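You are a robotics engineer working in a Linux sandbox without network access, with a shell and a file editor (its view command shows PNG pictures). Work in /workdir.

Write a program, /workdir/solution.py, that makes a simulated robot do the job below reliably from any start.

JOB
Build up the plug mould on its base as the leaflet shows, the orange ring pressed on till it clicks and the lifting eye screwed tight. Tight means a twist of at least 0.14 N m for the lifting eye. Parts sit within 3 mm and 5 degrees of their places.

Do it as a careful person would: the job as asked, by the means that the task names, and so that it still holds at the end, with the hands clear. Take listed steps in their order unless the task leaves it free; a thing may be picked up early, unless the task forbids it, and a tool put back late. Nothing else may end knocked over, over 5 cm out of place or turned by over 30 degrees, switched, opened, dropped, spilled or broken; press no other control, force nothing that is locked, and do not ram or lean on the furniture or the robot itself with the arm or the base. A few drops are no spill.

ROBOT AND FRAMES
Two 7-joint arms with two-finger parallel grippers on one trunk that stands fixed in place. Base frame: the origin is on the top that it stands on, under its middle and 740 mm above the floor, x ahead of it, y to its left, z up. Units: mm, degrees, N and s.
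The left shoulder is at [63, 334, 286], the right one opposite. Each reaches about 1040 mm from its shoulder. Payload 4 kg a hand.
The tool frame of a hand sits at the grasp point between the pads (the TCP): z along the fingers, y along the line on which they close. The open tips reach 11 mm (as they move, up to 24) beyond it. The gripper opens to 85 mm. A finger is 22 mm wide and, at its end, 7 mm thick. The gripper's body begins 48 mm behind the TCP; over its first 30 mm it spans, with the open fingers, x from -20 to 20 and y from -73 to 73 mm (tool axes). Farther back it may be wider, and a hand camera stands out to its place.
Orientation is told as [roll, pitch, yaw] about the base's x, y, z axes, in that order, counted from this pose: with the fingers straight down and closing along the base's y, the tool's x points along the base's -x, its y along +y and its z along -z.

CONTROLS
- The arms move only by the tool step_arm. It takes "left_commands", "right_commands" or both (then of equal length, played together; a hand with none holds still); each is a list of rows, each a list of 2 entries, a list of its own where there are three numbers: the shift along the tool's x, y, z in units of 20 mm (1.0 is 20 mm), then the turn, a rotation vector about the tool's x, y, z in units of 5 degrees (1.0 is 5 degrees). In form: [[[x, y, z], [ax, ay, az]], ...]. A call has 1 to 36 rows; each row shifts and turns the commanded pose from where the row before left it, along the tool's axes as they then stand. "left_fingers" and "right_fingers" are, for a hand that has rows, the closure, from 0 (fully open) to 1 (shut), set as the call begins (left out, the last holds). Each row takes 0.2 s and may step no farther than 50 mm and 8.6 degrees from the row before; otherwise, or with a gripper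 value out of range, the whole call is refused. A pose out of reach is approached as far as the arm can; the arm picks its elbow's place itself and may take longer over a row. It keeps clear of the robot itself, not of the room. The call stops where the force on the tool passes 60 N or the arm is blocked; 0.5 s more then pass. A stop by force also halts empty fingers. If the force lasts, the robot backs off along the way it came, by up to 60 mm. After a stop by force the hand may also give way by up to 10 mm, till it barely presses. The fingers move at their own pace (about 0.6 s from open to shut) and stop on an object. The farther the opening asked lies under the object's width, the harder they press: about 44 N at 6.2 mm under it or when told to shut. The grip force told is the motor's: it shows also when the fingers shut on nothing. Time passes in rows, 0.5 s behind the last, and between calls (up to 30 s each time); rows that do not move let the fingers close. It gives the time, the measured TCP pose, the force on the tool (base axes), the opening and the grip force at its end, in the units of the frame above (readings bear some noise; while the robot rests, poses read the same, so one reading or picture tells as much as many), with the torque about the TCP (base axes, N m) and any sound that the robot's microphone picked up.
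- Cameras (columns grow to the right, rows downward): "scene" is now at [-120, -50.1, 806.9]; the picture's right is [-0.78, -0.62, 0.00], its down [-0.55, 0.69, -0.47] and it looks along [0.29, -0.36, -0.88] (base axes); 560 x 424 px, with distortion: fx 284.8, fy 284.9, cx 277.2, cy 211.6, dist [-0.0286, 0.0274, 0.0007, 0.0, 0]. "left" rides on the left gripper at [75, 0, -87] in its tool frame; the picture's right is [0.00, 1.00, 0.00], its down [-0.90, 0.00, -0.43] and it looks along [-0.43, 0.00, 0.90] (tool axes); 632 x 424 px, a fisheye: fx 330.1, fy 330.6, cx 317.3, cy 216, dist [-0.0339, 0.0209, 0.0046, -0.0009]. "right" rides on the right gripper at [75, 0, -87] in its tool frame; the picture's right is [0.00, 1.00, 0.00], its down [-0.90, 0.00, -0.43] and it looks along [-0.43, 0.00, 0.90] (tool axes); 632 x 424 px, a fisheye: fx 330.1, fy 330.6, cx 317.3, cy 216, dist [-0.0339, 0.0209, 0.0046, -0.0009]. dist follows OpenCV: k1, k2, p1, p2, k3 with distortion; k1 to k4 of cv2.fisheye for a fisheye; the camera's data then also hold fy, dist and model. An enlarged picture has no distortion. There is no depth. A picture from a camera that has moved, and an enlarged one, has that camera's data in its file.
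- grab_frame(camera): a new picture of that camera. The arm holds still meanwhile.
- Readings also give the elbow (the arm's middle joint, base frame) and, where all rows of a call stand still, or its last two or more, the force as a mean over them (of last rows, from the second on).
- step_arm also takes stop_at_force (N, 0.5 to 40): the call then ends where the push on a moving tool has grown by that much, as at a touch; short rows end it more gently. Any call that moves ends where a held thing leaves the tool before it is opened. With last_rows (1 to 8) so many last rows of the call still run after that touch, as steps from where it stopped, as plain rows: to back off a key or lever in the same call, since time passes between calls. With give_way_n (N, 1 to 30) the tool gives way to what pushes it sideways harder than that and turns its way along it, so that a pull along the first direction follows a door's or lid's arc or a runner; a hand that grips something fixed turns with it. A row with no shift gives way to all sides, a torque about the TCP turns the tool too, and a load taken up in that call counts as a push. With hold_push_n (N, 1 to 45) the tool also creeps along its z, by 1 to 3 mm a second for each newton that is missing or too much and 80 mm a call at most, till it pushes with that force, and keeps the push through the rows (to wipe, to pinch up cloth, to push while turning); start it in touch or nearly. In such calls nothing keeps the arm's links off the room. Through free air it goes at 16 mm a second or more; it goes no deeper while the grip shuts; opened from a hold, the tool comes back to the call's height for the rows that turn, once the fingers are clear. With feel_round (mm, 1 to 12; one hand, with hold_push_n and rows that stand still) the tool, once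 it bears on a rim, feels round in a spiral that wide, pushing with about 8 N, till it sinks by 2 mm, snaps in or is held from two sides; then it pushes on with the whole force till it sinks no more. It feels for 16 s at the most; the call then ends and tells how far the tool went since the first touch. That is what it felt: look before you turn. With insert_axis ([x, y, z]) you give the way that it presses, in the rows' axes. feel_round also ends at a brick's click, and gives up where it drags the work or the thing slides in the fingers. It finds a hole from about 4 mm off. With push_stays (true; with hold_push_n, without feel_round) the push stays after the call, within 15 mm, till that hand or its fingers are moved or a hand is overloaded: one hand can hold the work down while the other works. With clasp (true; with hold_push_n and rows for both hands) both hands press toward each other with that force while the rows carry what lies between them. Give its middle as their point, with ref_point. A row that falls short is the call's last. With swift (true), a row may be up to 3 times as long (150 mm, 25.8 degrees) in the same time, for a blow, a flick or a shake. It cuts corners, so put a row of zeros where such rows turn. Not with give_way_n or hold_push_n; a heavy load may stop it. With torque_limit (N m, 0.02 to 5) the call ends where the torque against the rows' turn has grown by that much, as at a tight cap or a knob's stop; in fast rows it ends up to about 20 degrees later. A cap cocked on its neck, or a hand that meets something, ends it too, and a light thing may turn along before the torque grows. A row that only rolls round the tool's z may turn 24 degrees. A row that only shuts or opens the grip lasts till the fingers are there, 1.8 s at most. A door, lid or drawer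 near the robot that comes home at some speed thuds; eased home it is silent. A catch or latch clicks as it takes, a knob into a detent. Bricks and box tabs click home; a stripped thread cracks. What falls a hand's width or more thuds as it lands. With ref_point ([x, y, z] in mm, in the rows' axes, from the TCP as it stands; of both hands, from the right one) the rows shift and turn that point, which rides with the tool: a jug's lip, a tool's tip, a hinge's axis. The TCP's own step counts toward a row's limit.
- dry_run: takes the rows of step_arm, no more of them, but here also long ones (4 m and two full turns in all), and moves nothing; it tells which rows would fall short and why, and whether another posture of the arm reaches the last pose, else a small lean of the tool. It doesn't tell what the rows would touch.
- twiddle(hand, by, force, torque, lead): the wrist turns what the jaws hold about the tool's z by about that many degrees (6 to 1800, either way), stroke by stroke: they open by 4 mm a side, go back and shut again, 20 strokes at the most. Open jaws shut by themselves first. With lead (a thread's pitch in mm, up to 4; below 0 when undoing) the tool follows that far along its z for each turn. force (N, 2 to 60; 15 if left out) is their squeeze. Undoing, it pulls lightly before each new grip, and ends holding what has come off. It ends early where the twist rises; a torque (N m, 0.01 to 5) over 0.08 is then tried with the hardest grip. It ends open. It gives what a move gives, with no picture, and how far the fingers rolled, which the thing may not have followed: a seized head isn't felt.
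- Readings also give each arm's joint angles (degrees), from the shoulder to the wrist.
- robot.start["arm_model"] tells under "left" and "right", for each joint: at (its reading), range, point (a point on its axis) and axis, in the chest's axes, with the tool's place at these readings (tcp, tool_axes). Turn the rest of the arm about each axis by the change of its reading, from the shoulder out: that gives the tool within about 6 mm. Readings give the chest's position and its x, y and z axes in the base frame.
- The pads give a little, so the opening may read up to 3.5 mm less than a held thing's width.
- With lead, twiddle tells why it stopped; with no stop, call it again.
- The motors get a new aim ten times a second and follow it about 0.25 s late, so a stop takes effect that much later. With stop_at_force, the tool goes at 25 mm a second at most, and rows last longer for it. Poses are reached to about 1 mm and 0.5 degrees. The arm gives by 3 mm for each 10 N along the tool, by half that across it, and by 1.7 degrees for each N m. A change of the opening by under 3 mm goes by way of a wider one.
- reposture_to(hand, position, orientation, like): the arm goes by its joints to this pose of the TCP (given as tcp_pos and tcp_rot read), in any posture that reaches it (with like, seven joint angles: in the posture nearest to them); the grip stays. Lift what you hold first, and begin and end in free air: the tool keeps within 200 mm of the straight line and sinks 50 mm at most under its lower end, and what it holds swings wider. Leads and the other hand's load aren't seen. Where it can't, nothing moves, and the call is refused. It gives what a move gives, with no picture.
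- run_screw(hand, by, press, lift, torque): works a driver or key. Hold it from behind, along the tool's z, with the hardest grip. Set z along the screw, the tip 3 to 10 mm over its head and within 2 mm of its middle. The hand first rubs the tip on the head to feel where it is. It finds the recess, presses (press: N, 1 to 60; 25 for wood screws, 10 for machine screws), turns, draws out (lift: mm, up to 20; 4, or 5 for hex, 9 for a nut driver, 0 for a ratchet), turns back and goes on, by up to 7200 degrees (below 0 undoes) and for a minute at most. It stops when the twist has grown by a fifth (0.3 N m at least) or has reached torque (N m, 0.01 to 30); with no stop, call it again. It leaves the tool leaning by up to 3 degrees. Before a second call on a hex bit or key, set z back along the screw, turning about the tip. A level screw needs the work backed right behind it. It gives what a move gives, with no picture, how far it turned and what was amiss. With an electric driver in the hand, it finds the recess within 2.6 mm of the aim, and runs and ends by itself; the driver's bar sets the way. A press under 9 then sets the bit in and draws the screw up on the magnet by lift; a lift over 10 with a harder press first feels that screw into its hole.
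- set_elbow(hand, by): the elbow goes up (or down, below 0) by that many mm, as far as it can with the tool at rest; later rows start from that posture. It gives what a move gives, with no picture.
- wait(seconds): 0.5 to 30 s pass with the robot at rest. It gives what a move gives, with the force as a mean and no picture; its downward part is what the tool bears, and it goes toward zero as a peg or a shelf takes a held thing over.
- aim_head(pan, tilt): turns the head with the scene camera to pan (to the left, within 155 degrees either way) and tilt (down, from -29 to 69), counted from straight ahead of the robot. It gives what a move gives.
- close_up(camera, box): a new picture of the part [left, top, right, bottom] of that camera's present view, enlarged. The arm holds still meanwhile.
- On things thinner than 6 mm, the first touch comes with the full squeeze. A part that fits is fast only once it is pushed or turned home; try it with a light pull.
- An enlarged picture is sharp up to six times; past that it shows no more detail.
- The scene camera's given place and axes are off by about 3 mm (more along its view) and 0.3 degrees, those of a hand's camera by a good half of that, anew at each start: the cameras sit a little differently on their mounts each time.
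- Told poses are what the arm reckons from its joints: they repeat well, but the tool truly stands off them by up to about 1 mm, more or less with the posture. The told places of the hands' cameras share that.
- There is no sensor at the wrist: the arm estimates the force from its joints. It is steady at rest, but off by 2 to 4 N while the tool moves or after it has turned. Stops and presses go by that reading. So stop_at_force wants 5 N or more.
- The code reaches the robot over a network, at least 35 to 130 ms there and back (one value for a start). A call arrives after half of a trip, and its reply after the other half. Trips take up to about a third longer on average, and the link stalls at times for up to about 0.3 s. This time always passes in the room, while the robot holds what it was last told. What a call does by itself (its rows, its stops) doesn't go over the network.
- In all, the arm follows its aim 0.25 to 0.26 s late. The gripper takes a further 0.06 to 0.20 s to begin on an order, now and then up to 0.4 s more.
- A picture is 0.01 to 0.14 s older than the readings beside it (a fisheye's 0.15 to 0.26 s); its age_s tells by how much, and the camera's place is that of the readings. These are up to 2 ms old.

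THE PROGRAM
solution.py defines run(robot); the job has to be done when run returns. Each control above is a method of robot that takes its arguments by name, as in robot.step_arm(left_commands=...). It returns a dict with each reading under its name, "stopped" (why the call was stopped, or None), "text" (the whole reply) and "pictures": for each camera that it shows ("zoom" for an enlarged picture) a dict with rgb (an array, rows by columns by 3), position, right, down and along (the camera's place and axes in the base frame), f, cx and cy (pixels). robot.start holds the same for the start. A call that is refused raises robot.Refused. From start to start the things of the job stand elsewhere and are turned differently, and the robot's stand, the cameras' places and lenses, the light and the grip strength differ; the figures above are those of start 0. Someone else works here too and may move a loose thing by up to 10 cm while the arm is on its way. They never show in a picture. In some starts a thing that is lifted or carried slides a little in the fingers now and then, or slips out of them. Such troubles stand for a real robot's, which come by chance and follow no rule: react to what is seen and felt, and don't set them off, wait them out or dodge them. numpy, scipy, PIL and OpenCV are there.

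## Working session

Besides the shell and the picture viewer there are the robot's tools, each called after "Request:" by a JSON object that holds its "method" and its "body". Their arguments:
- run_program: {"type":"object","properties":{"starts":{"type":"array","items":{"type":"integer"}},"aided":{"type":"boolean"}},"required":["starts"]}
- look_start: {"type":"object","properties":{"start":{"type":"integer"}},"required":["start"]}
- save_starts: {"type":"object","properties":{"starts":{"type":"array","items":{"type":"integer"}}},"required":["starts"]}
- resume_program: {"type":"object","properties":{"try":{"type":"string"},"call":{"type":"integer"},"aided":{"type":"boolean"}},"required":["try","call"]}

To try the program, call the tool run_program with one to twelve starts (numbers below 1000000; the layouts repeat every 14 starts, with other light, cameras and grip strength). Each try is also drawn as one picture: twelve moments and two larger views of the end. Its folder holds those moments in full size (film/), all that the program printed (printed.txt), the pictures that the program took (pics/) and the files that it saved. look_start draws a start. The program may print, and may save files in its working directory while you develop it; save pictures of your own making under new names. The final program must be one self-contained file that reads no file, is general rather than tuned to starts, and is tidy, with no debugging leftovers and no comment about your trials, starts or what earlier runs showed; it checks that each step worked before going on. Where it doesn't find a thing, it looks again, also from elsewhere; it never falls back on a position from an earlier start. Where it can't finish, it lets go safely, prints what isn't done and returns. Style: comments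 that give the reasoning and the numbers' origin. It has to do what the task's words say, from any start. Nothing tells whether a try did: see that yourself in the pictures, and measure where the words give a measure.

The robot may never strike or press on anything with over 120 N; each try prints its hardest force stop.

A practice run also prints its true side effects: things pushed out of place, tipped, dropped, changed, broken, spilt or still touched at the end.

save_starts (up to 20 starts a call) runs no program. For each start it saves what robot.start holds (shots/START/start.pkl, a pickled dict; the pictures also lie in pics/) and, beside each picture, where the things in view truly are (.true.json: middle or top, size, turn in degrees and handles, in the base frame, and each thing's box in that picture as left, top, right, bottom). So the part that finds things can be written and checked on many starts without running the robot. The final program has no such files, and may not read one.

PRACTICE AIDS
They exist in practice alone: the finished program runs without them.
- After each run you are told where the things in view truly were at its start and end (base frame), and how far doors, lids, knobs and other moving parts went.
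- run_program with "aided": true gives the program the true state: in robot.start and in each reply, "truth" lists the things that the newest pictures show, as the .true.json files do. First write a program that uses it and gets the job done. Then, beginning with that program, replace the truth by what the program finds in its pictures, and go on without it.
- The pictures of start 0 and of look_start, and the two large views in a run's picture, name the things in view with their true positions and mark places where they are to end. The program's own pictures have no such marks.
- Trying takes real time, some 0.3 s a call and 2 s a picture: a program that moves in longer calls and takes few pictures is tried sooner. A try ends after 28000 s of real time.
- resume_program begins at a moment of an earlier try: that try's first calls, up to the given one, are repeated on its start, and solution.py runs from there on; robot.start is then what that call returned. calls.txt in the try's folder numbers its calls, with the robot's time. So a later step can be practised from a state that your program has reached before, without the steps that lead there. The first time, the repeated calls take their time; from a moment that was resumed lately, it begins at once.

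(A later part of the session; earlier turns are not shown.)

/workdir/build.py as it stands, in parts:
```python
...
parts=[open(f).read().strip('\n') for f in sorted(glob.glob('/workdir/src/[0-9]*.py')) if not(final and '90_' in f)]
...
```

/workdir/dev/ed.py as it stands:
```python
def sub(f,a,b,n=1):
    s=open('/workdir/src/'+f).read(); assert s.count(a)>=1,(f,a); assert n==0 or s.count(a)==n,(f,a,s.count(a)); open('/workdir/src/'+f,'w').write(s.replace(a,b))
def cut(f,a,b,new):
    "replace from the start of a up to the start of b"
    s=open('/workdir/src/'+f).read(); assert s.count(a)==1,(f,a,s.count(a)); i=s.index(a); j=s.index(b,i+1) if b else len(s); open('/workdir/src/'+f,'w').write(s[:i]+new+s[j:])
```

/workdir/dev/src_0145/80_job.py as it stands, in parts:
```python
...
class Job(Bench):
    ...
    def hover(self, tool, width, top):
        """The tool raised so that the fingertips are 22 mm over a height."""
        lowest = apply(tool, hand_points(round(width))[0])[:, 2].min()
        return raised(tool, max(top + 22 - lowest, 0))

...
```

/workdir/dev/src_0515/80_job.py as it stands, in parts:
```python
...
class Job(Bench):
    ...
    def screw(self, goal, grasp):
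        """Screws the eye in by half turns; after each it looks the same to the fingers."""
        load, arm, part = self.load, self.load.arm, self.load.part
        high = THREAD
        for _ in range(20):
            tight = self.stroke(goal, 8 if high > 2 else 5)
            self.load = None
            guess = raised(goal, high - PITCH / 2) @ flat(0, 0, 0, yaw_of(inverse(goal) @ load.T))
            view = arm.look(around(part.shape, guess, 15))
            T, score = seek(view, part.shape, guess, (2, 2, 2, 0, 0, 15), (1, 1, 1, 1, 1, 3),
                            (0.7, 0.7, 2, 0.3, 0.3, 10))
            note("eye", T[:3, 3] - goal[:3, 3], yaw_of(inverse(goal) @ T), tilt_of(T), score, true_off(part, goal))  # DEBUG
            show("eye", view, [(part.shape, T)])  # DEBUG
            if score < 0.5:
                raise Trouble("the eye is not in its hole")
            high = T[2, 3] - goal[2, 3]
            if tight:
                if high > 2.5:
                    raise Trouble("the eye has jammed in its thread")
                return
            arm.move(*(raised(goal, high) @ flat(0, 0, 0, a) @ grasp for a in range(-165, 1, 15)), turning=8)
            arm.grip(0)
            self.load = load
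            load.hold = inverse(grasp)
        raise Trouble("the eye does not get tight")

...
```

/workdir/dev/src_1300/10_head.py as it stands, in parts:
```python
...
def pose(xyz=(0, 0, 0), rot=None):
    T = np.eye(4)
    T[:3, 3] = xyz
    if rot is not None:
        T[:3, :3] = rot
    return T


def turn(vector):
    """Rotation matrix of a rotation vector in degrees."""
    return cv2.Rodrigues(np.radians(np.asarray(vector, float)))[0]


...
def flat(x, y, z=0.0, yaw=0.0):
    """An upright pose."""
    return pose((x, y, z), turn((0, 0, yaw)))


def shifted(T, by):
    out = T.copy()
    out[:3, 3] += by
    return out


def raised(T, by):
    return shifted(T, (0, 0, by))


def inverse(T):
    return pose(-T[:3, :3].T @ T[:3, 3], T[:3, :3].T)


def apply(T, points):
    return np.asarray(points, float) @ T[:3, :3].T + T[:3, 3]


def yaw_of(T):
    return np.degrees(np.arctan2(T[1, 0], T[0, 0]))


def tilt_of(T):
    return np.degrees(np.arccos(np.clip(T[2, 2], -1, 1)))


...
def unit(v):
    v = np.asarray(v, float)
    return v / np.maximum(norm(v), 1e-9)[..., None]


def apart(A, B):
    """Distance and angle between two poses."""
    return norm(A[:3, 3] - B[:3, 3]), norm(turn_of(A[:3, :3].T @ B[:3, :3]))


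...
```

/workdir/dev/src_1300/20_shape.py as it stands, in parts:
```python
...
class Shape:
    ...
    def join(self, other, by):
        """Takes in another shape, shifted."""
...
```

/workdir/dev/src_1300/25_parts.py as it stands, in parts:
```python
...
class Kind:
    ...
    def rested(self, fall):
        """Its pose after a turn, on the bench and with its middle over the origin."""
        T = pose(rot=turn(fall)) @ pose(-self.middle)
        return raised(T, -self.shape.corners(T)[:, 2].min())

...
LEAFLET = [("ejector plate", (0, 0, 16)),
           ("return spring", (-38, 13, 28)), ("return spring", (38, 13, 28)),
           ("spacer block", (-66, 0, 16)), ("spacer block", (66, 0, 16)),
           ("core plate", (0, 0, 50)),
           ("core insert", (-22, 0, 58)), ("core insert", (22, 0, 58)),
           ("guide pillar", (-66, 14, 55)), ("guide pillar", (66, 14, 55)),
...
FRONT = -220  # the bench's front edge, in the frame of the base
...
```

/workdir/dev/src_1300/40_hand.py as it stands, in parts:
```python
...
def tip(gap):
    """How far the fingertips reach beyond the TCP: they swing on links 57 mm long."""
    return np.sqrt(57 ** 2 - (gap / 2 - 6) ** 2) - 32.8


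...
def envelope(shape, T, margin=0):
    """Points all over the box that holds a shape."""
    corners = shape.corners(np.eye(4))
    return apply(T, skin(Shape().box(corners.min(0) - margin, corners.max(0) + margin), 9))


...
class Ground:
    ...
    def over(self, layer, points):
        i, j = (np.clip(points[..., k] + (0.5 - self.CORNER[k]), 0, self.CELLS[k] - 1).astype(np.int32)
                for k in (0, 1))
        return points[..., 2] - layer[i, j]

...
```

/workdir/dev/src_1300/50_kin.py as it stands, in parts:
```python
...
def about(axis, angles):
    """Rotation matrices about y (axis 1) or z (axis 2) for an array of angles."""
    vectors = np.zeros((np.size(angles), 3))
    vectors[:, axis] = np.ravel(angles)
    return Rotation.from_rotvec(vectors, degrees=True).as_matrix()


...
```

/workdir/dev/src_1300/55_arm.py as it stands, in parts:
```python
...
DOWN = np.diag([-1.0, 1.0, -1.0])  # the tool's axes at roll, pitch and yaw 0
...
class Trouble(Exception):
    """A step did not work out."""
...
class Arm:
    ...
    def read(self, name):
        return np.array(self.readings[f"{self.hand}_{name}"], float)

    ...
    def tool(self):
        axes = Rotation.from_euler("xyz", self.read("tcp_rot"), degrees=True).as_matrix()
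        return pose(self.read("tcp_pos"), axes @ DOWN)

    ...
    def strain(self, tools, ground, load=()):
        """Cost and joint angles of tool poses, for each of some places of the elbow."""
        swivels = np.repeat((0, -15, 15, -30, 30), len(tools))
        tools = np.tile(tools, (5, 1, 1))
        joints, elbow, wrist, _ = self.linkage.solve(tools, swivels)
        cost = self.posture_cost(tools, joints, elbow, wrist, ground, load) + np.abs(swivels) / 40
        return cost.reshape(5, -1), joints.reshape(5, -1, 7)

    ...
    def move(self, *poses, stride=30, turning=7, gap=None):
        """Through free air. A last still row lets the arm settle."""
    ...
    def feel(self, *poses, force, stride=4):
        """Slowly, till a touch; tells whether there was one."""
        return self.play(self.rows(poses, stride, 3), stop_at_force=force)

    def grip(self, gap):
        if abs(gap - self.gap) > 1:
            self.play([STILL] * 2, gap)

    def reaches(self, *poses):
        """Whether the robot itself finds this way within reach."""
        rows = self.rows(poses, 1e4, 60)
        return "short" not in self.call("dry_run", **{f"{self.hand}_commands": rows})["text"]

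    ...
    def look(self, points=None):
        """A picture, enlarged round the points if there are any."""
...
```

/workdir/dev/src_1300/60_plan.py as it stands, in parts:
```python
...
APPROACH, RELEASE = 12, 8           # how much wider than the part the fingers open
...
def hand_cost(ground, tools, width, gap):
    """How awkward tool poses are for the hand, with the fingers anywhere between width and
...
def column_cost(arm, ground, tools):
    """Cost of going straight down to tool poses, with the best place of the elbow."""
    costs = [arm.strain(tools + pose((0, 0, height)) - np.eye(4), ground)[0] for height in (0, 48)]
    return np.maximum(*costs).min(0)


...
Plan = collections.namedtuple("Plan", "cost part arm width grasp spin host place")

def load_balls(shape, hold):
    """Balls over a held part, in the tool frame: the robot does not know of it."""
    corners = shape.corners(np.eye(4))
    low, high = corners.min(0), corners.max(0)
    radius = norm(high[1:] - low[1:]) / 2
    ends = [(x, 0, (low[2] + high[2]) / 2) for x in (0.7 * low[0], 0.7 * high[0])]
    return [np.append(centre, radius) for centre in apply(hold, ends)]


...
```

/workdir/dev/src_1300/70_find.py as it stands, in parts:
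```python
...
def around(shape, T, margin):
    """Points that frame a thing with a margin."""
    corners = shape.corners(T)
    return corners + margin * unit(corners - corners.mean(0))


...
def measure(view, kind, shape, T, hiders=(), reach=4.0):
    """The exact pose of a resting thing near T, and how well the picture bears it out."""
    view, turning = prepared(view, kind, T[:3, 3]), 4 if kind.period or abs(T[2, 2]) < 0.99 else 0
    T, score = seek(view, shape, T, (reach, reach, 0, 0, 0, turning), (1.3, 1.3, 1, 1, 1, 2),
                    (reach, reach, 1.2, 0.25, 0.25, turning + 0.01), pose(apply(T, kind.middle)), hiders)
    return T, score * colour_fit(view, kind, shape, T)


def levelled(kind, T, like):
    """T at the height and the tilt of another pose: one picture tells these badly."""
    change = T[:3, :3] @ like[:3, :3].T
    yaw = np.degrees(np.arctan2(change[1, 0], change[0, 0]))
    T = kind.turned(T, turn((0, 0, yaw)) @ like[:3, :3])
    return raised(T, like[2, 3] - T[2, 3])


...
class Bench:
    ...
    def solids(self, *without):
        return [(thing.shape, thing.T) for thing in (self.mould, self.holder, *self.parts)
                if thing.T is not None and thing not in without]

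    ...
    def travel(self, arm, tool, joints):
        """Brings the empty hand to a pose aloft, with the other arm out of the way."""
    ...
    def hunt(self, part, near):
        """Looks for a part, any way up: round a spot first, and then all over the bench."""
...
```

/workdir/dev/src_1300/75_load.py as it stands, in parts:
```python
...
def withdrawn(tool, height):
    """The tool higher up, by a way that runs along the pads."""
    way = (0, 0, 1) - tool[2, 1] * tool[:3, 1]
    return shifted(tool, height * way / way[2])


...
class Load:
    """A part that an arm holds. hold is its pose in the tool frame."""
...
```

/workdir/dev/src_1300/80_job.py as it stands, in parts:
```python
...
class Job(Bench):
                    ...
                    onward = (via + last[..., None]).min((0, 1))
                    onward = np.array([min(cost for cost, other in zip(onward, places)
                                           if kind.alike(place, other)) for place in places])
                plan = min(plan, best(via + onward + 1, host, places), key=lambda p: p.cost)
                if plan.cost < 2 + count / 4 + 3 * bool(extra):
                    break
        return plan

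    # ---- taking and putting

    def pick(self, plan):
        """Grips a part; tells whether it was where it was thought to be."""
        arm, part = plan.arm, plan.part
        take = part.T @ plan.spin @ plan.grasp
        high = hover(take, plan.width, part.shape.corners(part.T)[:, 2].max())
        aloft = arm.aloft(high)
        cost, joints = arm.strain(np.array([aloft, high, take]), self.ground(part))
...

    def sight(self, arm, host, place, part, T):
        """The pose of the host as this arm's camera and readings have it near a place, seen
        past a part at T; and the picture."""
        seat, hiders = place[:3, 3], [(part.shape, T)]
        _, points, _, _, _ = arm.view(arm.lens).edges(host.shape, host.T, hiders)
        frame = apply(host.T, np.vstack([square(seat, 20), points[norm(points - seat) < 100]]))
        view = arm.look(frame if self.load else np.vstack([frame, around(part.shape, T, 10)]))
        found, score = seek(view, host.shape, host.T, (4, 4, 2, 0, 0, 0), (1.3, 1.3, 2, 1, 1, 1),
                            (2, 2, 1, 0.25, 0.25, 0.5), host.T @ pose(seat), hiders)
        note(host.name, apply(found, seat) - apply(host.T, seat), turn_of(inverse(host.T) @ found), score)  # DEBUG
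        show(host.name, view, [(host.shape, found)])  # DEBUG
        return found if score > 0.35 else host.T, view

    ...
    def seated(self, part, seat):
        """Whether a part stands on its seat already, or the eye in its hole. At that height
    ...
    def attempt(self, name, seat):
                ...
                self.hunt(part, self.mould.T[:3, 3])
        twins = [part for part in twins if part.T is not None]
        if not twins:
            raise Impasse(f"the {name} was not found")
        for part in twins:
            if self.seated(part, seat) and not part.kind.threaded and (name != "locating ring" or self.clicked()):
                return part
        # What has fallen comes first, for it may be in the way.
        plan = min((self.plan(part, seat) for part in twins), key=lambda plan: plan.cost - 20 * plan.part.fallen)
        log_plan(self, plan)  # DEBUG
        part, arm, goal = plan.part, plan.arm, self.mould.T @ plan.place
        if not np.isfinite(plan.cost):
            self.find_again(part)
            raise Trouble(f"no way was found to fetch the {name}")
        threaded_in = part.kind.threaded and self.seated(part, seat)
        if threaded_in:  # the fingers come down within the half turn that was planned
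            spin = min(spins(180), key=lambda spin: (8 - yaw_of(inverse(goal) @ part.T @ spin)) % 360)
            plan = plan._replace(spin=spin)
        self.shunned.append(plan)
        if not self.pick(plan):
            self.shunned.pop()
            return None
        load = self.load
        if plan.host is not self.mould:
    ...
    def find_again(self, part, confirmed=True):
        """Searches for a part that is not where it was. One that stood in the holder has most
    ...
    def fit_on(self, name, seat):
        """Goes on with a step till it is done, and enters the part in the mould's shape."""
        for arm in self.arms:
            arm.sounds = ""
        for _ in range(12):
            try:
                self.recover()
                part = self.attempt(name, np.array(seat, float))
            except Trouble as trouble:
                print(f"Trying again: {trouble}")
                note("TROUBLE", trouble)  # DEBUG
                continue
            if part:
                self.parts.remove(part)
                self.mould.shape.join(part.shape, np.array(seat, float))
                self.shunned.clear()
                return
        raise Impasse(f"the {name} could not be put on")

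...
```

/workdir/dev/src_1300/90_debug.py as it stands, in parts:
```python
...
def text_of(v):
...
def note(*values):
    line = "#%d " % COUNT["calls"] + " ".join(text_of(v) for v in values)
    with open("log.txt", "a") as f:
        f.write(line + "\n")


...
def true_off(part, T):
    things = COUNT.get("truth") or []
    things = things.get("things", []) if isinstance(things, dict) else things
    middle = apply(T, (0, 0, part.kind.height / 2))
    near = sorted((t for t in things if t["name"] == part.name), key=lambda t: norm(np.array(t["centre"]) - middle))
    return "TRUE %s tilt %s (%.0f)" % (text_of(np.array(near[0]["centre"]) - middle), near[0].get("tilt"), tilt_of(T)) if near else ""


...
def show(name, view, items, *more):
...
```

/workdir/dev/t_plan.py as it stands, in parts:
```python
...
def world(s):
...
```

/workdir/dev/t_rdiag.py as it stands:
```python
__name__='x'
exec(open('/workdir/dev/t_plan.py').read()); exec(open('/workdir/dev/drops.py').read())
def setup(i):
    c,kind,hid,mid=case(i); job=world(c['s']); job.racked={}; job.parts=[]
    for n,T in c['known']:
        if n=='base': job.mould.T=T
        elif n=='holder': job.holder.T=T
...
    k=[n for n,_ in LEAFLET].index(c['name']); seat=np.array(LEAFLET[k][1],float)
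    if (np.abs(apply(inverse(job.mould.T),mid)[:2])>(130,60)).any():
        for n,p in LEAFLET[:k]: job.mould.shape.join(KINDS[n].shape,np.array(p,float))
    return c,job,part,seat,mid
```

View /workdir/runs/030_start45/film.png

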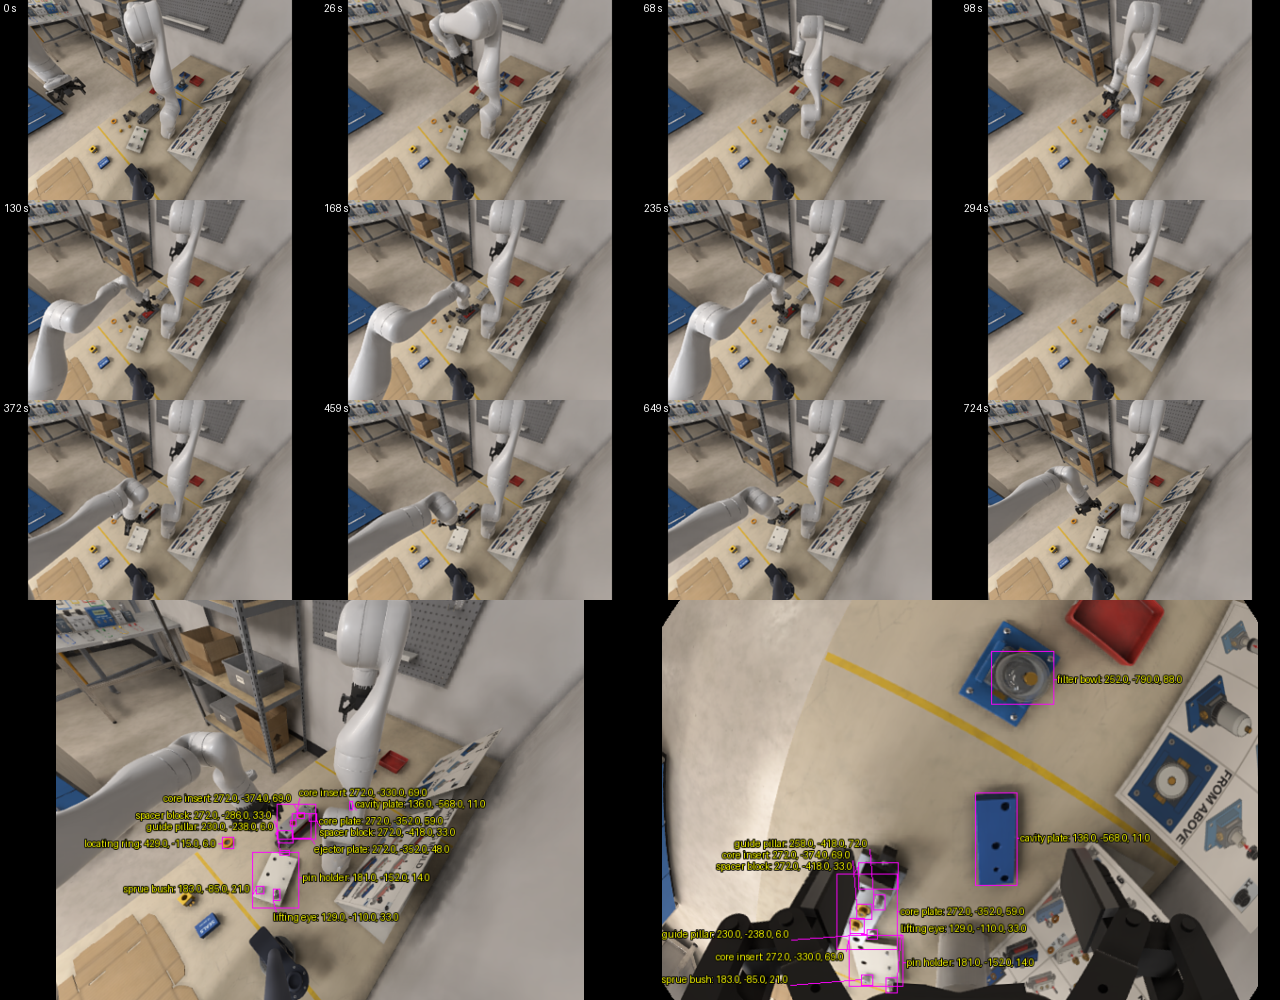

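```bash
cd /workdir && sed -n 190,222p runs/030_start45/calls.txt | tr '\n' ';'; ls runs/030_start45/pics/*.png | tail -42 | xargs -n1 basename | tr '\n' ' '; python3 - <<'EOF'
import cv2,glob,numpy as np,os
fs=sorted(glob.glob('/workdir/runs/030_start45/pics/*.png'))
fs=[f for f in fs if 208<=int(os.path.basename(f)[:3])<=252]
ims=[]
for f in fs[:12]:
    im=cv2.imread(f); im=cv2.resize(im,(400,400*im.shape[0]//im.shape[1])); c=np.zeros((400,400,3),np.uint8); c[:im.shape[0]]=im[:400]; cv2.putText(c,os.path.basename(f),(5,20),0,.7,(0,255,255),2); ims.append(c)
while len(ims)%4: ims.append(ims[0]*0)
cv2.imwrite('/workdir/pics/x45.jpg',np.vstack([np.hstack(ims[i:i+4]) for i in range(0,len(ims),4)]))
EOF
```

```text
190 354.3 s close_up;191 356.4 s step_arm;192 357.7 s step_arm;193 358.7 s step_arm;194 360.2 s step_arm;195 360.3 s close_up;196 362.9 s step_arm;197 371.7 s reposture_to;198 371.8 s dry_run;199 373.5 s step_arm;200 373.6 s close_up;201 375.4 s step_arm;202 377.3 s step_arm;203 378.4 s step_arm;204 380.6 s step_arm;205 380.9 s dry_run;206 387.0 s step_arm;207 387.1 s close_up;208 387.5 s close_up;209 390.1 s step_arm;210 392.7 s step_arm;211 392.7 s close_up;212 394.2 s step_arm;213 395.7 s step_arm;214 397.3 s step_arm;215 397.4 s close_up;216 400.2 s step_arm;217 404.0 s reposture_to;218 404.1 s dry_run;219 405.8 s step_arm;220 405.8 s close_up;221 407.6 s step_arm;222 409.6 s step_arm;221_zoom.png 225_zoom.png 230_zoom.png 236_zoom.png 243_zoom.png 244_zoom.png 248_zoom.png 252_zoom.png 257_zoom.png 268_zoom.png 272_zoom.png 283_zoom.png 286_zoom.png 287_zoom.png 290_zoom.png 292_zoom.png 293_zoom.png 296_zoom.png 298_zoom.png 299_zoom.png 302_zoom.png 304_zoom.png 305_zoom.png 308_zoom.png 310_zoom.png 311_zoom.png 314_zoom.png 316_zoom.png 317_zoom.png 320_zoom.png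 322_zoom.png 323_zoom.png 325_zoom.png 328_zoom.png 329_zoom.png 331_zoom.png 333_zoom.png 334_zoom.png 337_zoom.png 339_zoom.png 340_zoom.png 343_zoom.png 
```

View /workdir/pics/x45.jpg

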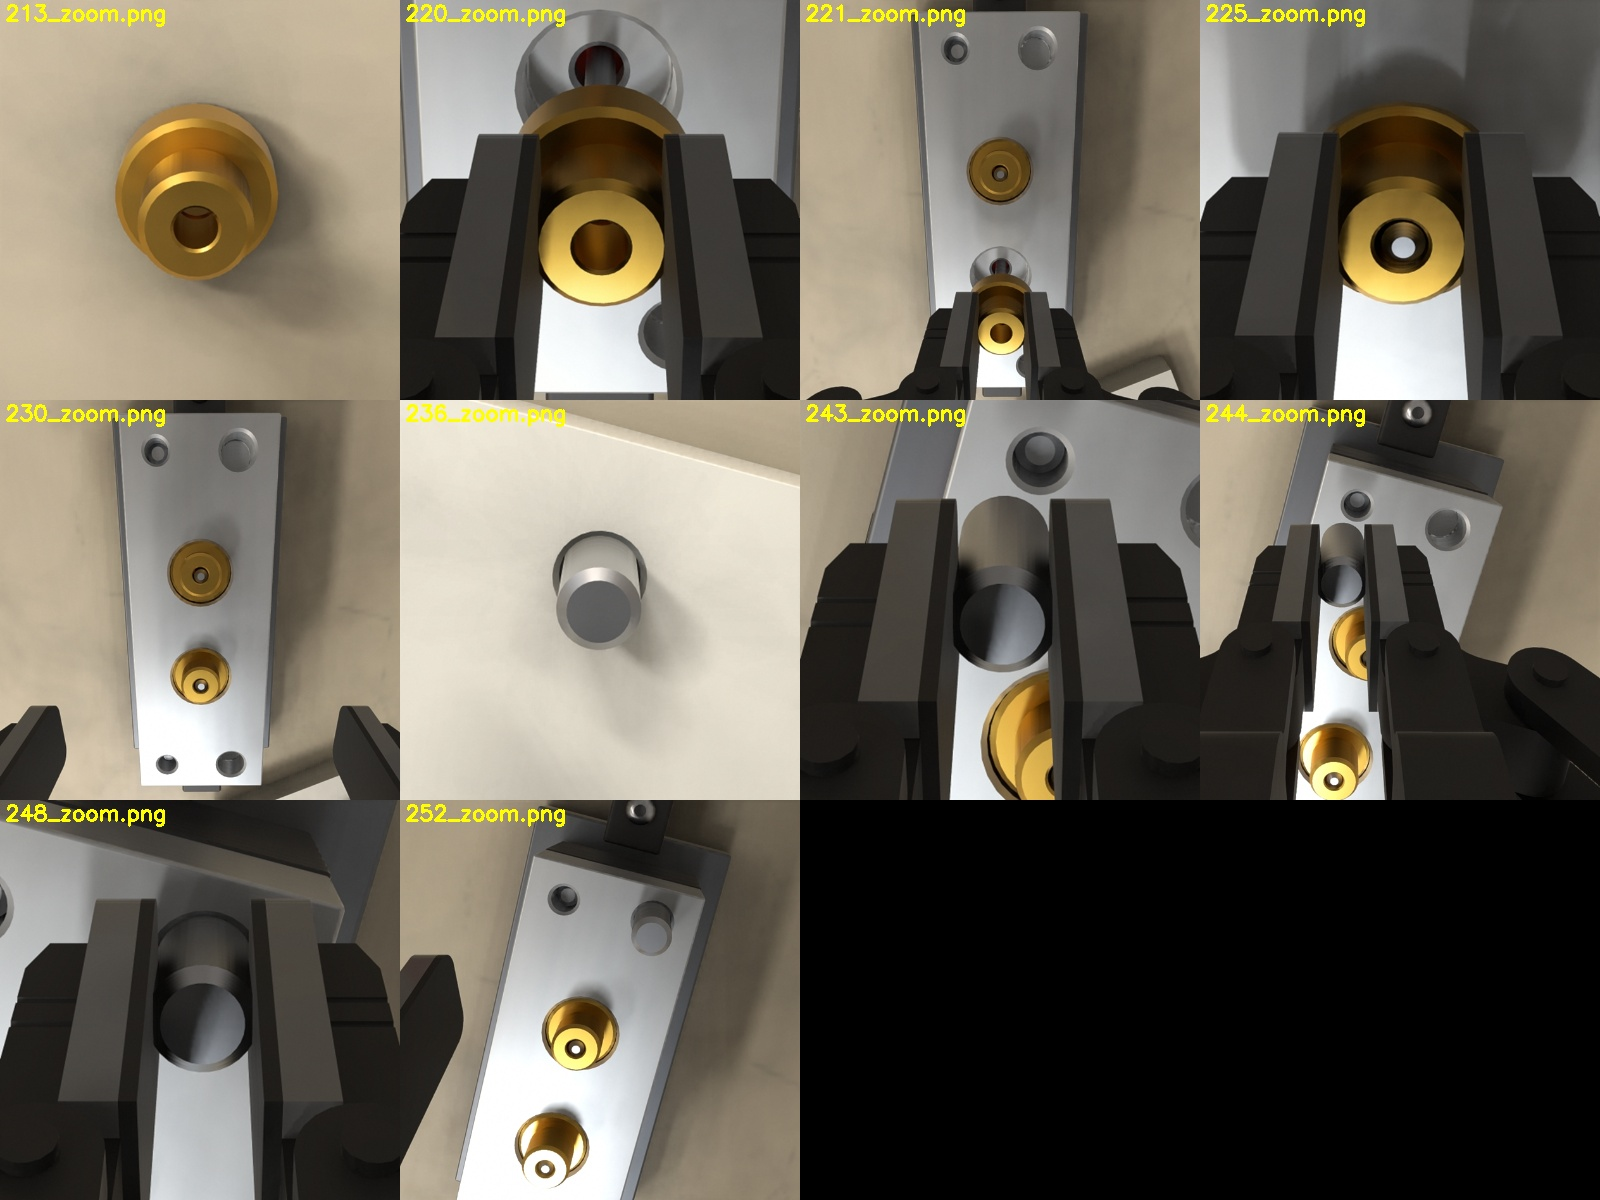

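```bash
cd /workdir && python3 - <<'EOF'
import cv2,glob,numpy as np,os
fs=sorted(glob.glob('/workdir/runs/030_start45/pics/*.png'))
fs=[f for f in fs if 257<=int(os.path.basename(f)[:3])<=293]
ims=[]
for f in fs[:12]:
    im=cv2.imread(f); im=cv2.resize(im,(400,400*im.shape[0]//im.shape[1])); c=np.zeros((400,400,3),np.uint8); c[:im.shape[0]]=im[:400]; cv2.putText(c,os.path.basename(f),(5,20),0,.7,(0,255,255),2); ims.append(c)
while len(ims)%3: ims.append(ims[0]*0)
cv2.imwrite('/workdir/pics/x45.jpg',np.vstack([np.hstack(ims[i:i+3]) for i in range(0,len(ims),3)]))
EOF
cat dev/t_rescue.py | head -40
```

```text
exec(open('/workdir/dev/t_rdiag.py').read())
for i in map(int,sys.argv[1:]):
    c,job,part,seat,mid=setup(i); out=[]; t0=time.time(); dz=apply(part.T,part.kind.middle)[2]-mid[2]
    for leg in range(5):
        p=job.plan(part,seat); take=part.T@p.spin@p.grasp; put=(p.host.T if p.host else np.eye(4))@p.place@p.grasp
        lean=lambda t:np.degrees(np.arctan2(t[2,0],-t[2,2]))
        out.append('%s %.1f w%d %.0f>%.0f %s t%.0f d%.0f'%(p.arm.hand[0],p.cost,p.width,lean(take),lean(put),p.host.name if p.host else 'bench',tilt_of(p.place),max(0,(19.5 if p.host is job.holder else 1.5)-fingertips(put,p.width))))
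        if p.host is job.mould or not np.isfinite(p.cost): break
        part.T=p.host.T@p.place if p.host else p.place
    print(i,c['name'],'t%d z%d%+.0f'%(c['true']['tilt'],mid[2],dz),' | '.join(out),'%.0fs'%(time.time()-t0),flush=True)
```

View /workdir/pics/x45.jpg

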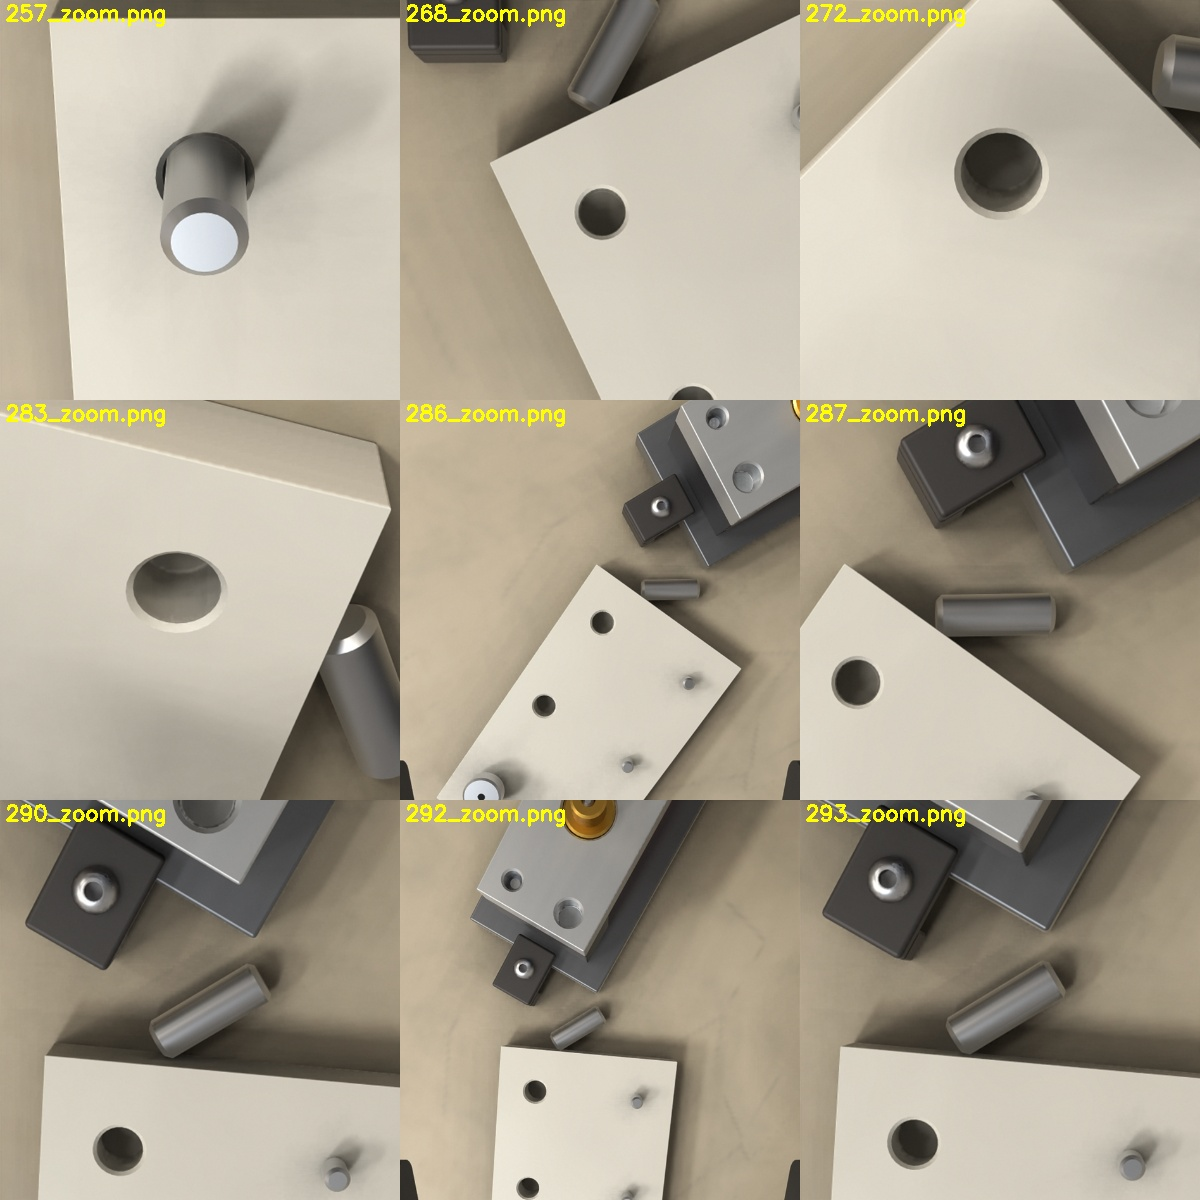

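```bash
cd /workdir && python3 build.py && cat dev/t_rdiag.py dev/drops.py | cut -c1-220 && ls /tmp/cases | wc -l; sed -n 104,140p src/30_view.py; sed -n 1,60p src/20_shape.py | grep -n "hulls\|boxes\|def " ; sed -n 106,130p src/20_shape.py
```

```text
2435 lines
__name__='x'
exec(open('/workdir/dev/t_plan.py').read()); exec(open('/workdir/dev/drops.py').read())
def setup(i):
    c,kind,hid,mid=case(i); job=world(c['s']); job.racked={}; job.parts=[]
    for n,T in c['known']:
        if n=='base': job.mould.T=T
        elif n=='holder': job.holder.T=T
        elif tilt_of(T)<1 and [m for m,_ in LEAFLET].index(n)>=[m for m,_ in LEAFLET].index(c['name']): job.parts.append(Thing(n)); job.parts[-1].T=T
    part=Thing(c['name']); T=kind.plainest(pickle.load(open('/tmp/cases/R%02d.f'%i,'rb'))[0][2]); part.T=landed(kind,T,job.ground()); job.parts.append(part)
    k=[n for n,_ in LEAFLET].index(c['name']); seat=np.array(LEAFLET[k][1],float)
    if (np.abs(apply(inverse(job.mould.T),mid)[:2])>(130,60)).any():
        for n,p in LEAFLET[:k]: job.mould.shape.join(KINDS[n].shape,np.array(p,float))
    return c,job,part,seat,mid
exec(open('/workdir/dev/lib.py').read())
def build_cases():
    i=0
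    for s in (0,3,4,6,8,9,10,13):
        run=sorted(glob.glob('/workdir/runs/027_start%d'%s))[-1]; c=None
        with open(run+'/views.pkl','rb') as f:
            while True:
                try: n,name,st,Ts=pickle.load(f)
                except EOFError: break
                k,_,nm=name.partition(' ')
                if k=='wide': c=dict(s=s,n=n,name=nm,wide=st,T0=Ts[0],known=Ts[1])
                elif k in('area','second'): c[k]=st
                elif k=='first': c[k]=st; c['true']=Ts[0]
                if k=='second': pickle.dump(c,open('/tmp/cases/%02d.pkl'%i,'wb')); i+=1
def thaw(st):
    v=View.__new__(View); v.__dict__.update(st); v.rgb=cv2.imdecode(st['rgb'],1).astype(np.float32); hs=[]; v._slopes={}; v.sharp=False
    for d,T in st['hiders']:
        sh=Shape(); sh.__dict__.update(d); hs.append((sh,T))
    v.hiders=hs; v.blank=np.zeros(v.rgb.shape[:2],np.float32); v.tool=hs[0][1] if hs else None
    return v
def case(i):
    c=pickle.load(open('/tmp/cases/%02d.pkl'%i,'rb'))
    for k in('wide','area','first','second'): c[k]=thaw(c[k])
    return c,KINDS[c['name']],[(KINDS[n].shape,T) for n,T in c['known']],np.array(c['true']['centre'])
if not glob.glob('/tmp/cases/*.pkl'): build_cases()
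N=len(glob.glob('/tmp/cases/*.pkl'))
285
        view = copy.copy(self)
        view.rgb, view._slopes = np.float32([(120, 120, 120), (20, 120, 40)])[patches], {}
        return view

    def without(self, things):
        """The same view with known things taken out: all their edges, and the whole of their
        small pieces, which shine and mirror."""
        view = copy.copy(self)
        view.hiders, blank = [*self.hiders, *things], np.zeros(self.rgb.shape[:2], np.uint8)
        for shape, T in things:
            scale = self.scale(T[:3, 3])
            _, _, uv, normals, _ = self.edges(shape, T)
            along = 0.9 * shape.spacing * scale * normals[:, ::-1] * (1, -1)
            cv2.polylines(blank, np.int32(np.stack([uv - along, uv + along], 1)), False, 1, int(2 * scale) + 1)
            for hull in shape.hulls:
                if np.ptp(hull[:, :2], axis=0).max() < 36:
                    blank |= self.covered(apply(T, hull))
        view.blank = np.float32(blank)
        return view

    def covered(self, corners):
        """Which pixels lie within the outline of some points."""
        inside = np.zeros(self.rgb.shape[:2], np.uint8)
        uv = np.clip(self.project(corners), -1e4, 1e4)
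        return cv2.fillConvexPoly(inside, cv2.convexHull(np.round(uv).astype(np.int32)), 1) > 0

    def hue_share(self, shape, T, hue):
        """The share of this hue within a thing's outline."""
        inside = self.covered(shape.corners(T))
        return (self.hued(hue) & inside).sum() / max(inside.sum(), 1)


HUES = {"red": 0, "yellow": -68, "green": -152, "blue": 140}  # directions of their tints
DARK = 25.0    # added before the logarithm, so that grain in the shadows is no edge
FAINT = 0.008  # the slope of log brightness that marks on the bench reach


9:    def __init__(self, spacing=2.0):
16:        self.boxes, self.rods, self.balls = [], [], np.zeros((0, 4))
17:        self.hulls = []                 # corner points of each convex piece
19:    def _add(self, points, tangents, weight, mouth=(0, 0, 0, 0)):
26:    def _along(self, length, least=2):
30:    def line(self, a, b, weight=1.0):
34:    def circle(self, x, y, z, radius, weight=1.0, mouth=(0, 0, 0, 0)):
40:    def box(self, low, high):
43:        self.boxes.append((low, high))
44:        self.hulls.append(np.array(list(itertools.product(*zip(low, high)))))
47:    def post(self, x, y, bottom, top, radius):
50:        self.hulls.append(np.array([(x + radius * np.cos(a), y + radius * np.sin(a), z)
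54:    def block(self, length, width, bottom, top, x=0.0, y=0.0, weight=1.0):
    def join(self, other, by):
        """Takes in another shape, shifted."""
        x, y, z = by
        self.points = np.vstack([self.points, other.points + by])
        self.tangents = np.vstack([self.tangents, other.tangents])
        self.weights = np.append(self.weights, other.weights)
        self.mouths = np.vstack([self.mouths, other.mouths + (x, y, z, 0)])
        self.tubes = np.vstack([self.tubes, other.tubes + (x, y, z, 0, 0, 0, 0, 0)])
        self.meshes += [mesh + (x, y, z, 0, 0, 0) for mesh in other.meshes]
        self.balls = np.vstack([self.balls, other.balls + (x, y, z, 0)])
        self.boxes += [(low + by, high + by) for low, high in other.boxes]
        self.rods += [tuple(np.add(rod, (x, y, z, z, 0))) for rod in other.rods]
        self.hulls += [hull + by for hull in other.hulls]
        return self

    def lifted(self):
        """The shape in the air, where its lower edges show as well as the upper ones."""
        shape = copy.copy(self)
        shape.weights = np.ones(len(self.weights))
        return shape

    def corners(self, T):
        return apply(T, np.vstack(self.hulls))

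    def outline(self, eye):
```

```bash
cd /workdir && python3 - <<'EOF'
exec(open('/workdir/dev/ed.py').read())
sub('60_plan.py','''def load_balls(shape, hold):''','''def ways_out(part, ground, inland):
    """Level shifts that bring a part into the open without meeting anything, with a cost for
    how much still stands round it there; best first. One that can roll goes along its axis."""
    kind, T = part.kind, part.T
    points, middle = envelope(part.shape, T, -2), apply(T, kind.middle)
    headings = about(2, np.arange(0, 360, 15))[:, :, 0]
    rings = np.vstack([headings * (kind.size.max() / 2 + margin) for margin in (8, 20, 40, 60)]) + middle * (1, 1, 0)
    if not kind.period and 30 < tilt_of(T) < 150:
        headings = about(2, np.array([-12, 0, 12, 168, 180, 192])) @ unit(T[:3, 2] * (1, 1, 0))
    found, steps = [], np.arange(0, 81, 4)
    for heading in headings:
        blocked = (ground.over(ground.fingers, points + steps[:, None, None] * heading) < -2).sum(1)
        for step, count, most in zip(steps, blocked, np.minimum.accumulate(blocked)):
            if count > most + 1 or not inland(middle + step * heading):
                break
            if step >= 12:
                crowd = np.minimum(-ground.over(ground.fingers, rings + step * heading), 70).mean()
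                found.append((crowd / 3 + count / 3 + step / 80, step * heading))
    return sorted(found, key=lambda f: f[0])


def pressings(part):
    """Tool poses with the shut fingertips on top of a part, and a cost. A leaning fingertip
    bears with its edge, which has to run across a part that can roll."""
    corners = part.shape.corners(part.T)
    top = corners[corners[:, 2] > corners[:, 2].max() - 1].mean(0)
    tools = np.array([pose(top, turn((0, 0, yaw)) @ turn((0, tilt, 0)) @ DOWN) @ pose((11 * np.sign(tilt), 0, -tip(0)))
                      for yaw in range(0, 360, 15) for tilt in (0, -15, 15, -30, 30, -45, 45)])
    return tools, 4 * np.abs(tools[:, :3, 1] @ part.T[:3, 2]) * (tools[:, 2, 2] > -0.99)


def load_balls(shape, hold):''')

cut('80_job.py','    # ---- taking and putting','    def sight(self','''    def way_to_drag(self, part):
        """The best plan to pull a part that is hemmed in toward the open, or None."""
        ground, to_mould = self.ground(part), inverse(self.mould.T)
        tools, costs = pressings(part)

        def cost_at(arm, share, shift):
            there = tools + pose(share * shift) - np.eye(4)
            return hand_cost(ground, there, 0, 0) + column_cost(arm, ground, there)

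        plans = []
        for crowd, shift in ways_out(part, ground, lambda spot: apply(to_mould, spot)[1] > FRONT + 25)[:40]:
            if any(old.part is part and not old.width and apart(old.place, shifted(part.T, shift))[0] < 10
                   for old in self.shunned):
                continue
            for arm in self.arms:
                cost = crowd + costs + np.max([cost_at(arm, share, shift) for share in (0, 0.33, 0.67, 1)], 0)
                plans.append(Plan(cost.min(), part, arm, 0, inverse(part.T) @ tools[cost.argmin()],
                                  np.eye(4), None, shifted(part.T, shift)))
        return min((plan for plan in plans if np.isfinite(plan.cost)), key=lambda plan: plan.cost, default=None)

    # ---- taking and putting

    def approach(self, plan, gap):
        """Brings the fingers over a part and tells the tool's pose at it; None if the part
        is not where it was thought to be."""
        arm, part = plan.arm, plan.part
        take = part.T @ plan.spin @ plan.grasp
        high = hover(take, plan.width, part.shape.corners(part.T)[:, 2].max())
        aloft = arm.aloft(high)
        cost, joints = arm.strain(np.array([aloft, high, take]), self.ground(part))
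        self.travel(arm, aloft, joints[cost.sum(1).argmin(), 0])
        if not arm.reaches(high, take):
            raise Trouble(f"the {part.name} is out of reach that way")
        arm.move(high)

        view = arm.look(around(part.shape, part.T, 14))
        T, score = measure(view, part.kind, part.shape, part.T, self.solids(part), 5)
        note("seen", part.name, T, "moved", T[:3, 3] - part.T[:3, 3], score, true_off(part, T))  # DEBUG
        show("seen " + part.name, view, [(part.shape, T)])  # DEBUG
        # A plate or block that has been pushed along its length still matches by half.
        confirmed, part.confirmed = part.confirmed, False
        if score < (0.35 if confirmed else 0.65 if part.kind.size.max() > 55 else 0.5):
            self.find_again(part, confirmed)
            return None
        part.T = levelled(part.kind, T, part.T)
        take = raised(part.T, np.clip(T[2, 3] - part.T[2, 3], -1.5, 1.5)) @ plan.spin @ plan.grasp
        arm.move(withdrawn(take, high[2, 3] - take[2, 3] - 12), gap=gap)
        return take

    def pick(self, plan):
        """Grips a part; tells whether it was where it was thought to be."""
        arm, part = plan.arm, plan.part
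        take = self.approach(plan, plan.width + APPROACH)
        if take is None:
            return False
        if arm.feel(take, force=12):
            raise Trouble(f"the fingers touched something beside the {part.name}")
        arm.grip(0)
        note("grip", arm.gap, arm.read("contact_force"), apart(arm.tool, take))  # DEBUG
        if not plan.width - 4.5 < arm.gap < plan.width + 1.5:
            arm.grip(max(arm.gap, plan.width) + RELEASE)
            self.hunt(part, part.T[:3, 3])
            raise Trouble(f"the fingers did not close on the {part.name}")
        # The pads centre the part between them; along them it stays as it lay.
        slip = (inverse(arm.tool) @ take)[:3, 3] * (1, 0, 1)
        self.load = Load(arm, part, plan.width, pose(slip) @ inverse(plan.grasp))
        self.racked.pop(part, None)
        return True

    def drag(self, part):
        """Presses on a part that no grasp can reach and pulls it toward the open: the pads
        grip better than the bench does. The arm gives by 3 mm under 10 N."""
        plan = part.confirmed and self.way_to_drag(part)
        note("DRAG", part.name, part.T, plan and (plan.place, plan.arm.hand, plan.cost, tilt_of(part.T @ plan.grasp)))  # DEBUG
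        if not plan:
            self.find_again(part)
            raise Trouble(f"no way was found to fetch the {part.name}")
        self.shunned.append(plan)
        arm, shift = plan.arm, (plan.place - part.T)[:3, 3]
        top = self.approach(plan, 0)
        if top is None:
            return
        if arm.feel(raised(top, -part.shape.corners(part.T)[:, 2].max() + 3), force=7, stride=2):
            note("drag from", arm.tool[:3, 3] - top[:3, 3], arm.read("contact_force"))  # DEBUG
            pressed = raised(arm.tool, -2.5)
            arm.feel(pressed, shifted(pressed, shift), force=25, stride=3)
            note("drag to", arm.tool[:3, 3] - top[:3, 3], arm.read("contact_force"))  # DEBUG
        arm.move(raised(arm.tool, 25), stride=6)
        self.hunt(part, plan.place[:3, 3])

''')
sub('80_job.py','''        plan = min((self.plan(part, seat) for part in twins), key=lambda plan: plan.cost - 20 * plan.part.fallen)
''','''        plan = min((self.plan(part, seat) for part in twins),
                   key=lambda plan: min(plan.cost, 25) - 30 * plan.part.fallen)
''')
sub('80_job.py','''        if not np.isfinite(plan.cost):
            self.find_again(part)
            raise Trouble(f"no way was found to fetch the {name}")
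        threaded_in = part.kind.threaded and self.seated(part, seat)
''','''        if not np.isfinite(plan.cost):
            self.drag(part)
            return None
        threaded_in = part.kind.threaded and self.seated(part, seat)
''')
sub('80_job.py','''        for _ in range(12):
            try:''','''        for _ in range(20):
            try:''')
EOF
python3 build.py; sed -n 1,10p src/50_kin.py; sed -n 66,72p src/50_kin.py
cat > dev/t_fall.py <<'EOF'
"""offline: parts that fell along their way; is there a plan, at once or after drags?"""
import sys
src=open('/workdir/dev/t_plan.py').read().split("if __name__")[0]; exec(src)
cv2.setNumThreads(1)
def sample_fall(n):
    rng=np.random.default_rng(n)
    while True:
        s=int(rng.integers(14)); job=world(s); step=int(rng.integers(14))
        for p in job.parts:
            if p.T is None: p.T=flat(-300,900)
        for name,seat in LEAFLET[:step]:
            part=next(p for p in job.parts if p.name==name); job.parts.remove(part); job.racked.pop(part,None); job.mould.shape.join(part.shape,np.array(seat,float))
        name,seat=LEAFLET[step]; seat=np.array(seat,float); part=next(p for p in job.parts if p.name==name); kind=part.kind
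        if part.T[1,3]>800: continue
        job.racked.pop(part,None); g=job.ground(part); a,b=part.T[:3,3],apply(job.mould.T,seat)
        small=kind.size.max()<55
        fall=(0,0,0) if rng.random()<(0.15 if small and name!='locating ring' else 0.8) else kind.falls[0]
        for _ in range(300):
            spot=(a+rng.uniform(0,0.95)*(b-a))*(1,1,0)+np.append(rng.normal(0,20 if small else 8,2),0)
            yaw=rng.uniform(0,360) if small else yaw_of(part.T)+rng.normal(0,15)
            T=flat(*spot[:2],0,yaw)@kind.rested(fall)
            def level(T):
                pts=envelope(part.shape,T,-2)*(1,1,0); h=-g.over(g.fingers,pts); return h.max(),(h>h.max()-0.5).mean()
            h,share=level(T)
            if share<0.75 or h>95: continue
            if not kind.period and any(fall):
                d=unit(np.cross((0,0,1),T[:3,2]))*rng.choice([-1,1])
                for k in range(int(rng.uniform(0,70))):
                    h2,s2=level(shifted(T,d))
                    if h2>h+0.5 or h2<h-0.5 or s2<0.6: break
                    T=shifted(T,d)
            if apply(inverse(job.mould.T),T[:3,3])[1]<FRONT+10: continue
            part.T=raised(T,h); part.fallen=True; part.confirmed=True
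            return s,job,part,seat
def solve(n):
    s,job,part,seat=sample_fall(n); t0=time.time(); out=[]; head='%d L%d %s %s'%(n,s,part.name,text_of(inverse(job.mould.T)@part.T)); ok=False
    for leg in range(8):
        p=job.plan(part,seat)
        if not np.isfinite(p.cost):
            p=job.way_to_drag(part)
            if not p: out.append('STUCK'); break
            out.append('drag%.0f/%.1f'%(apart(p.place,part.T)[0],p.cost)); g=job.ground(part)
            job.shunned.append(p._replace(place=part.T))
            T=p.place; pts=envelope(part.shape,T,-2); air=g.over(g.fingers,pts*(1,1,0)+(0,0,part.shape.corners(T)[:,2].min())).min(); part.T=raised(T,-max(air,0)); continue
        out.append('%s%.1f%s'%(p.arm.hand[0],p.cost,p.host.name[0] if p.host else '_'))
        if p.host is job.mould: ok=True; break
        part.T=p.host.T@p.place if p.host else p.place
    print('OK  ' if ok else 'FAIL',head,' '.join(out),'%.0fs'%(time.time()-t0),flush=True)
if __name__=='__main__':
    if len(sys.argv)==4 and sys.argv[1]=='r':
        t00=time.time(); n=int(sys.argv[2])
        while time.time()-t00<float(sys.argv[3]): solve(n); n+=1
    else:
        for n in sys.argv[1:]: solve(int(n))
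EOF
for k in 0 1000; do (ulimit -v 1800000; OMP_NUM_THREADS=1 OPENBLAS_NUM_THREADS=1 timeout 560 python3 dev/t_fall.py r $k 420 > /tmp/fall$k.txt 2>&1 &) ; done; sleep 480; cat /tmp/fall*.txt | wc -l; cat /tmp/fall*.txt | grep -E "FAIL|drag|Error|line" | cut -c1-170
```

```text
2519 lines
# ---------------------------------------------------------------- the arms' reach

def about(axis, angles):
    """Rotation matrices about y (axis 1) or z (axis 2) for an array of angles."""
    vectors = np.zeros((np.size(angles), 3))
    vectors[:, axis] = np.ravel(angles)
    return Rotation.from_rotvec(vectors, degrees=True).as_matrix()


def three_angles(R):
        return tools, elbow, wrist


def squeeze(margin, wanted):
    """The cost of a margin: 0 from the wanted size on, 1 at nothing, endless below."""
    return np.where(margin < 0, np.inf, np.maximum(1 - margin / wanted, 0) ** 2)

188
OK   3 L11 return spring <-14.5 53.4 7.1 yaw 65.9 tilt 90.0> drag20/4.8 r5.8_ r7.6_ l1.8b 22s
FAIL 7 L13 guide pillar <43.7 46.2 6.0 yaw 70.2 tilt 90.0> STUCK 4s
OK   11 L1 return spring <55.6 70.7 7.1 yaw -115.8 tilt 90.0> drag16/4.1 drag20/4.2 r8.7_ l1.8b 31s
FAIL 14 L2 sprue bush <138.4 71.4 5.5 yaw 107.4 tilt 76.0> drag12/5.4 drag12/5.5 drag12/5.9 drag12/6.3 drag12/7.8 STUCK 91s
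OK   28 L9 sprue bush <125.4 75.2 5.5 yaw -141.0 tilt 76.0> drag12/5.6 r4.6_ l2.0b 13s
OK   36 L5 return spring <102.9 122.6 7.1 yaw -38.8 tilt 90.0> drag28/2.3 r6.9_ l0.2b 15s
FAIL 52 L13 guide pillar <14.5 75.3 6.0 yaw -109.3 tilt 90.0> STUCK 12s
FAIL 75 L9 return spring <71.1 46.6 7.1 yaw 134.8 tilt 90.0> STUCK 3s
OK   1008 L4 return spring <144.0 81.8 25.1 yaw 44.2 tilt 90.0> drag44/5.9 l4.6_ l8.0_ l2.0b 19s
FAIL 1018 L12 guide pillar <98.1 43.4 6.0 yaw -55.2 tilt 90.0> drag44/5.6 drag20/5.9 STUCK 46s
FAIL 1020 L11 guide pillar <79.1 103.1 6.0 yaw 66.3 tilt 90.0> drag12/8.3 drag24/8.4 drag12/8.7 drag20/8.2 drag12/7.7 drag12/7.2 drag12/7.8 drag12/8.5 74s
FAIL 1061 L13 guide pillar <11.2 82.5 6.0 yaw 105.1 tilt 90.0> STUCK 13s
OK   1062 L11 guide pillar <122.2 98.0 6.0 yaw -77.7 tilt 90.0> drag16/6.4 l5.8_ l6.6h l0.1b 19s
OK   1071 L10 spacer block <33.1 -87.7 11.7 yaw 14.0 tilt 90.0> drag52/0.7 r4.8_ l0.0b 16s
OK   1085 L7 sprue bush <249.9 88.9 5.5 yaw 153.6 tilt 76.0> drag68/2.0 l4.0h l0.5b 18s
FAIL 1089 L2 return spring <74.6 116.9 7.1 yaw 2.7 tilt 90.0> drag12/5.6 drag12/5.9 drag12/5.4 drag32/5.9 drag12/5.5 drag20/5.8 drag16/5.4 l5.1_ 71s
```

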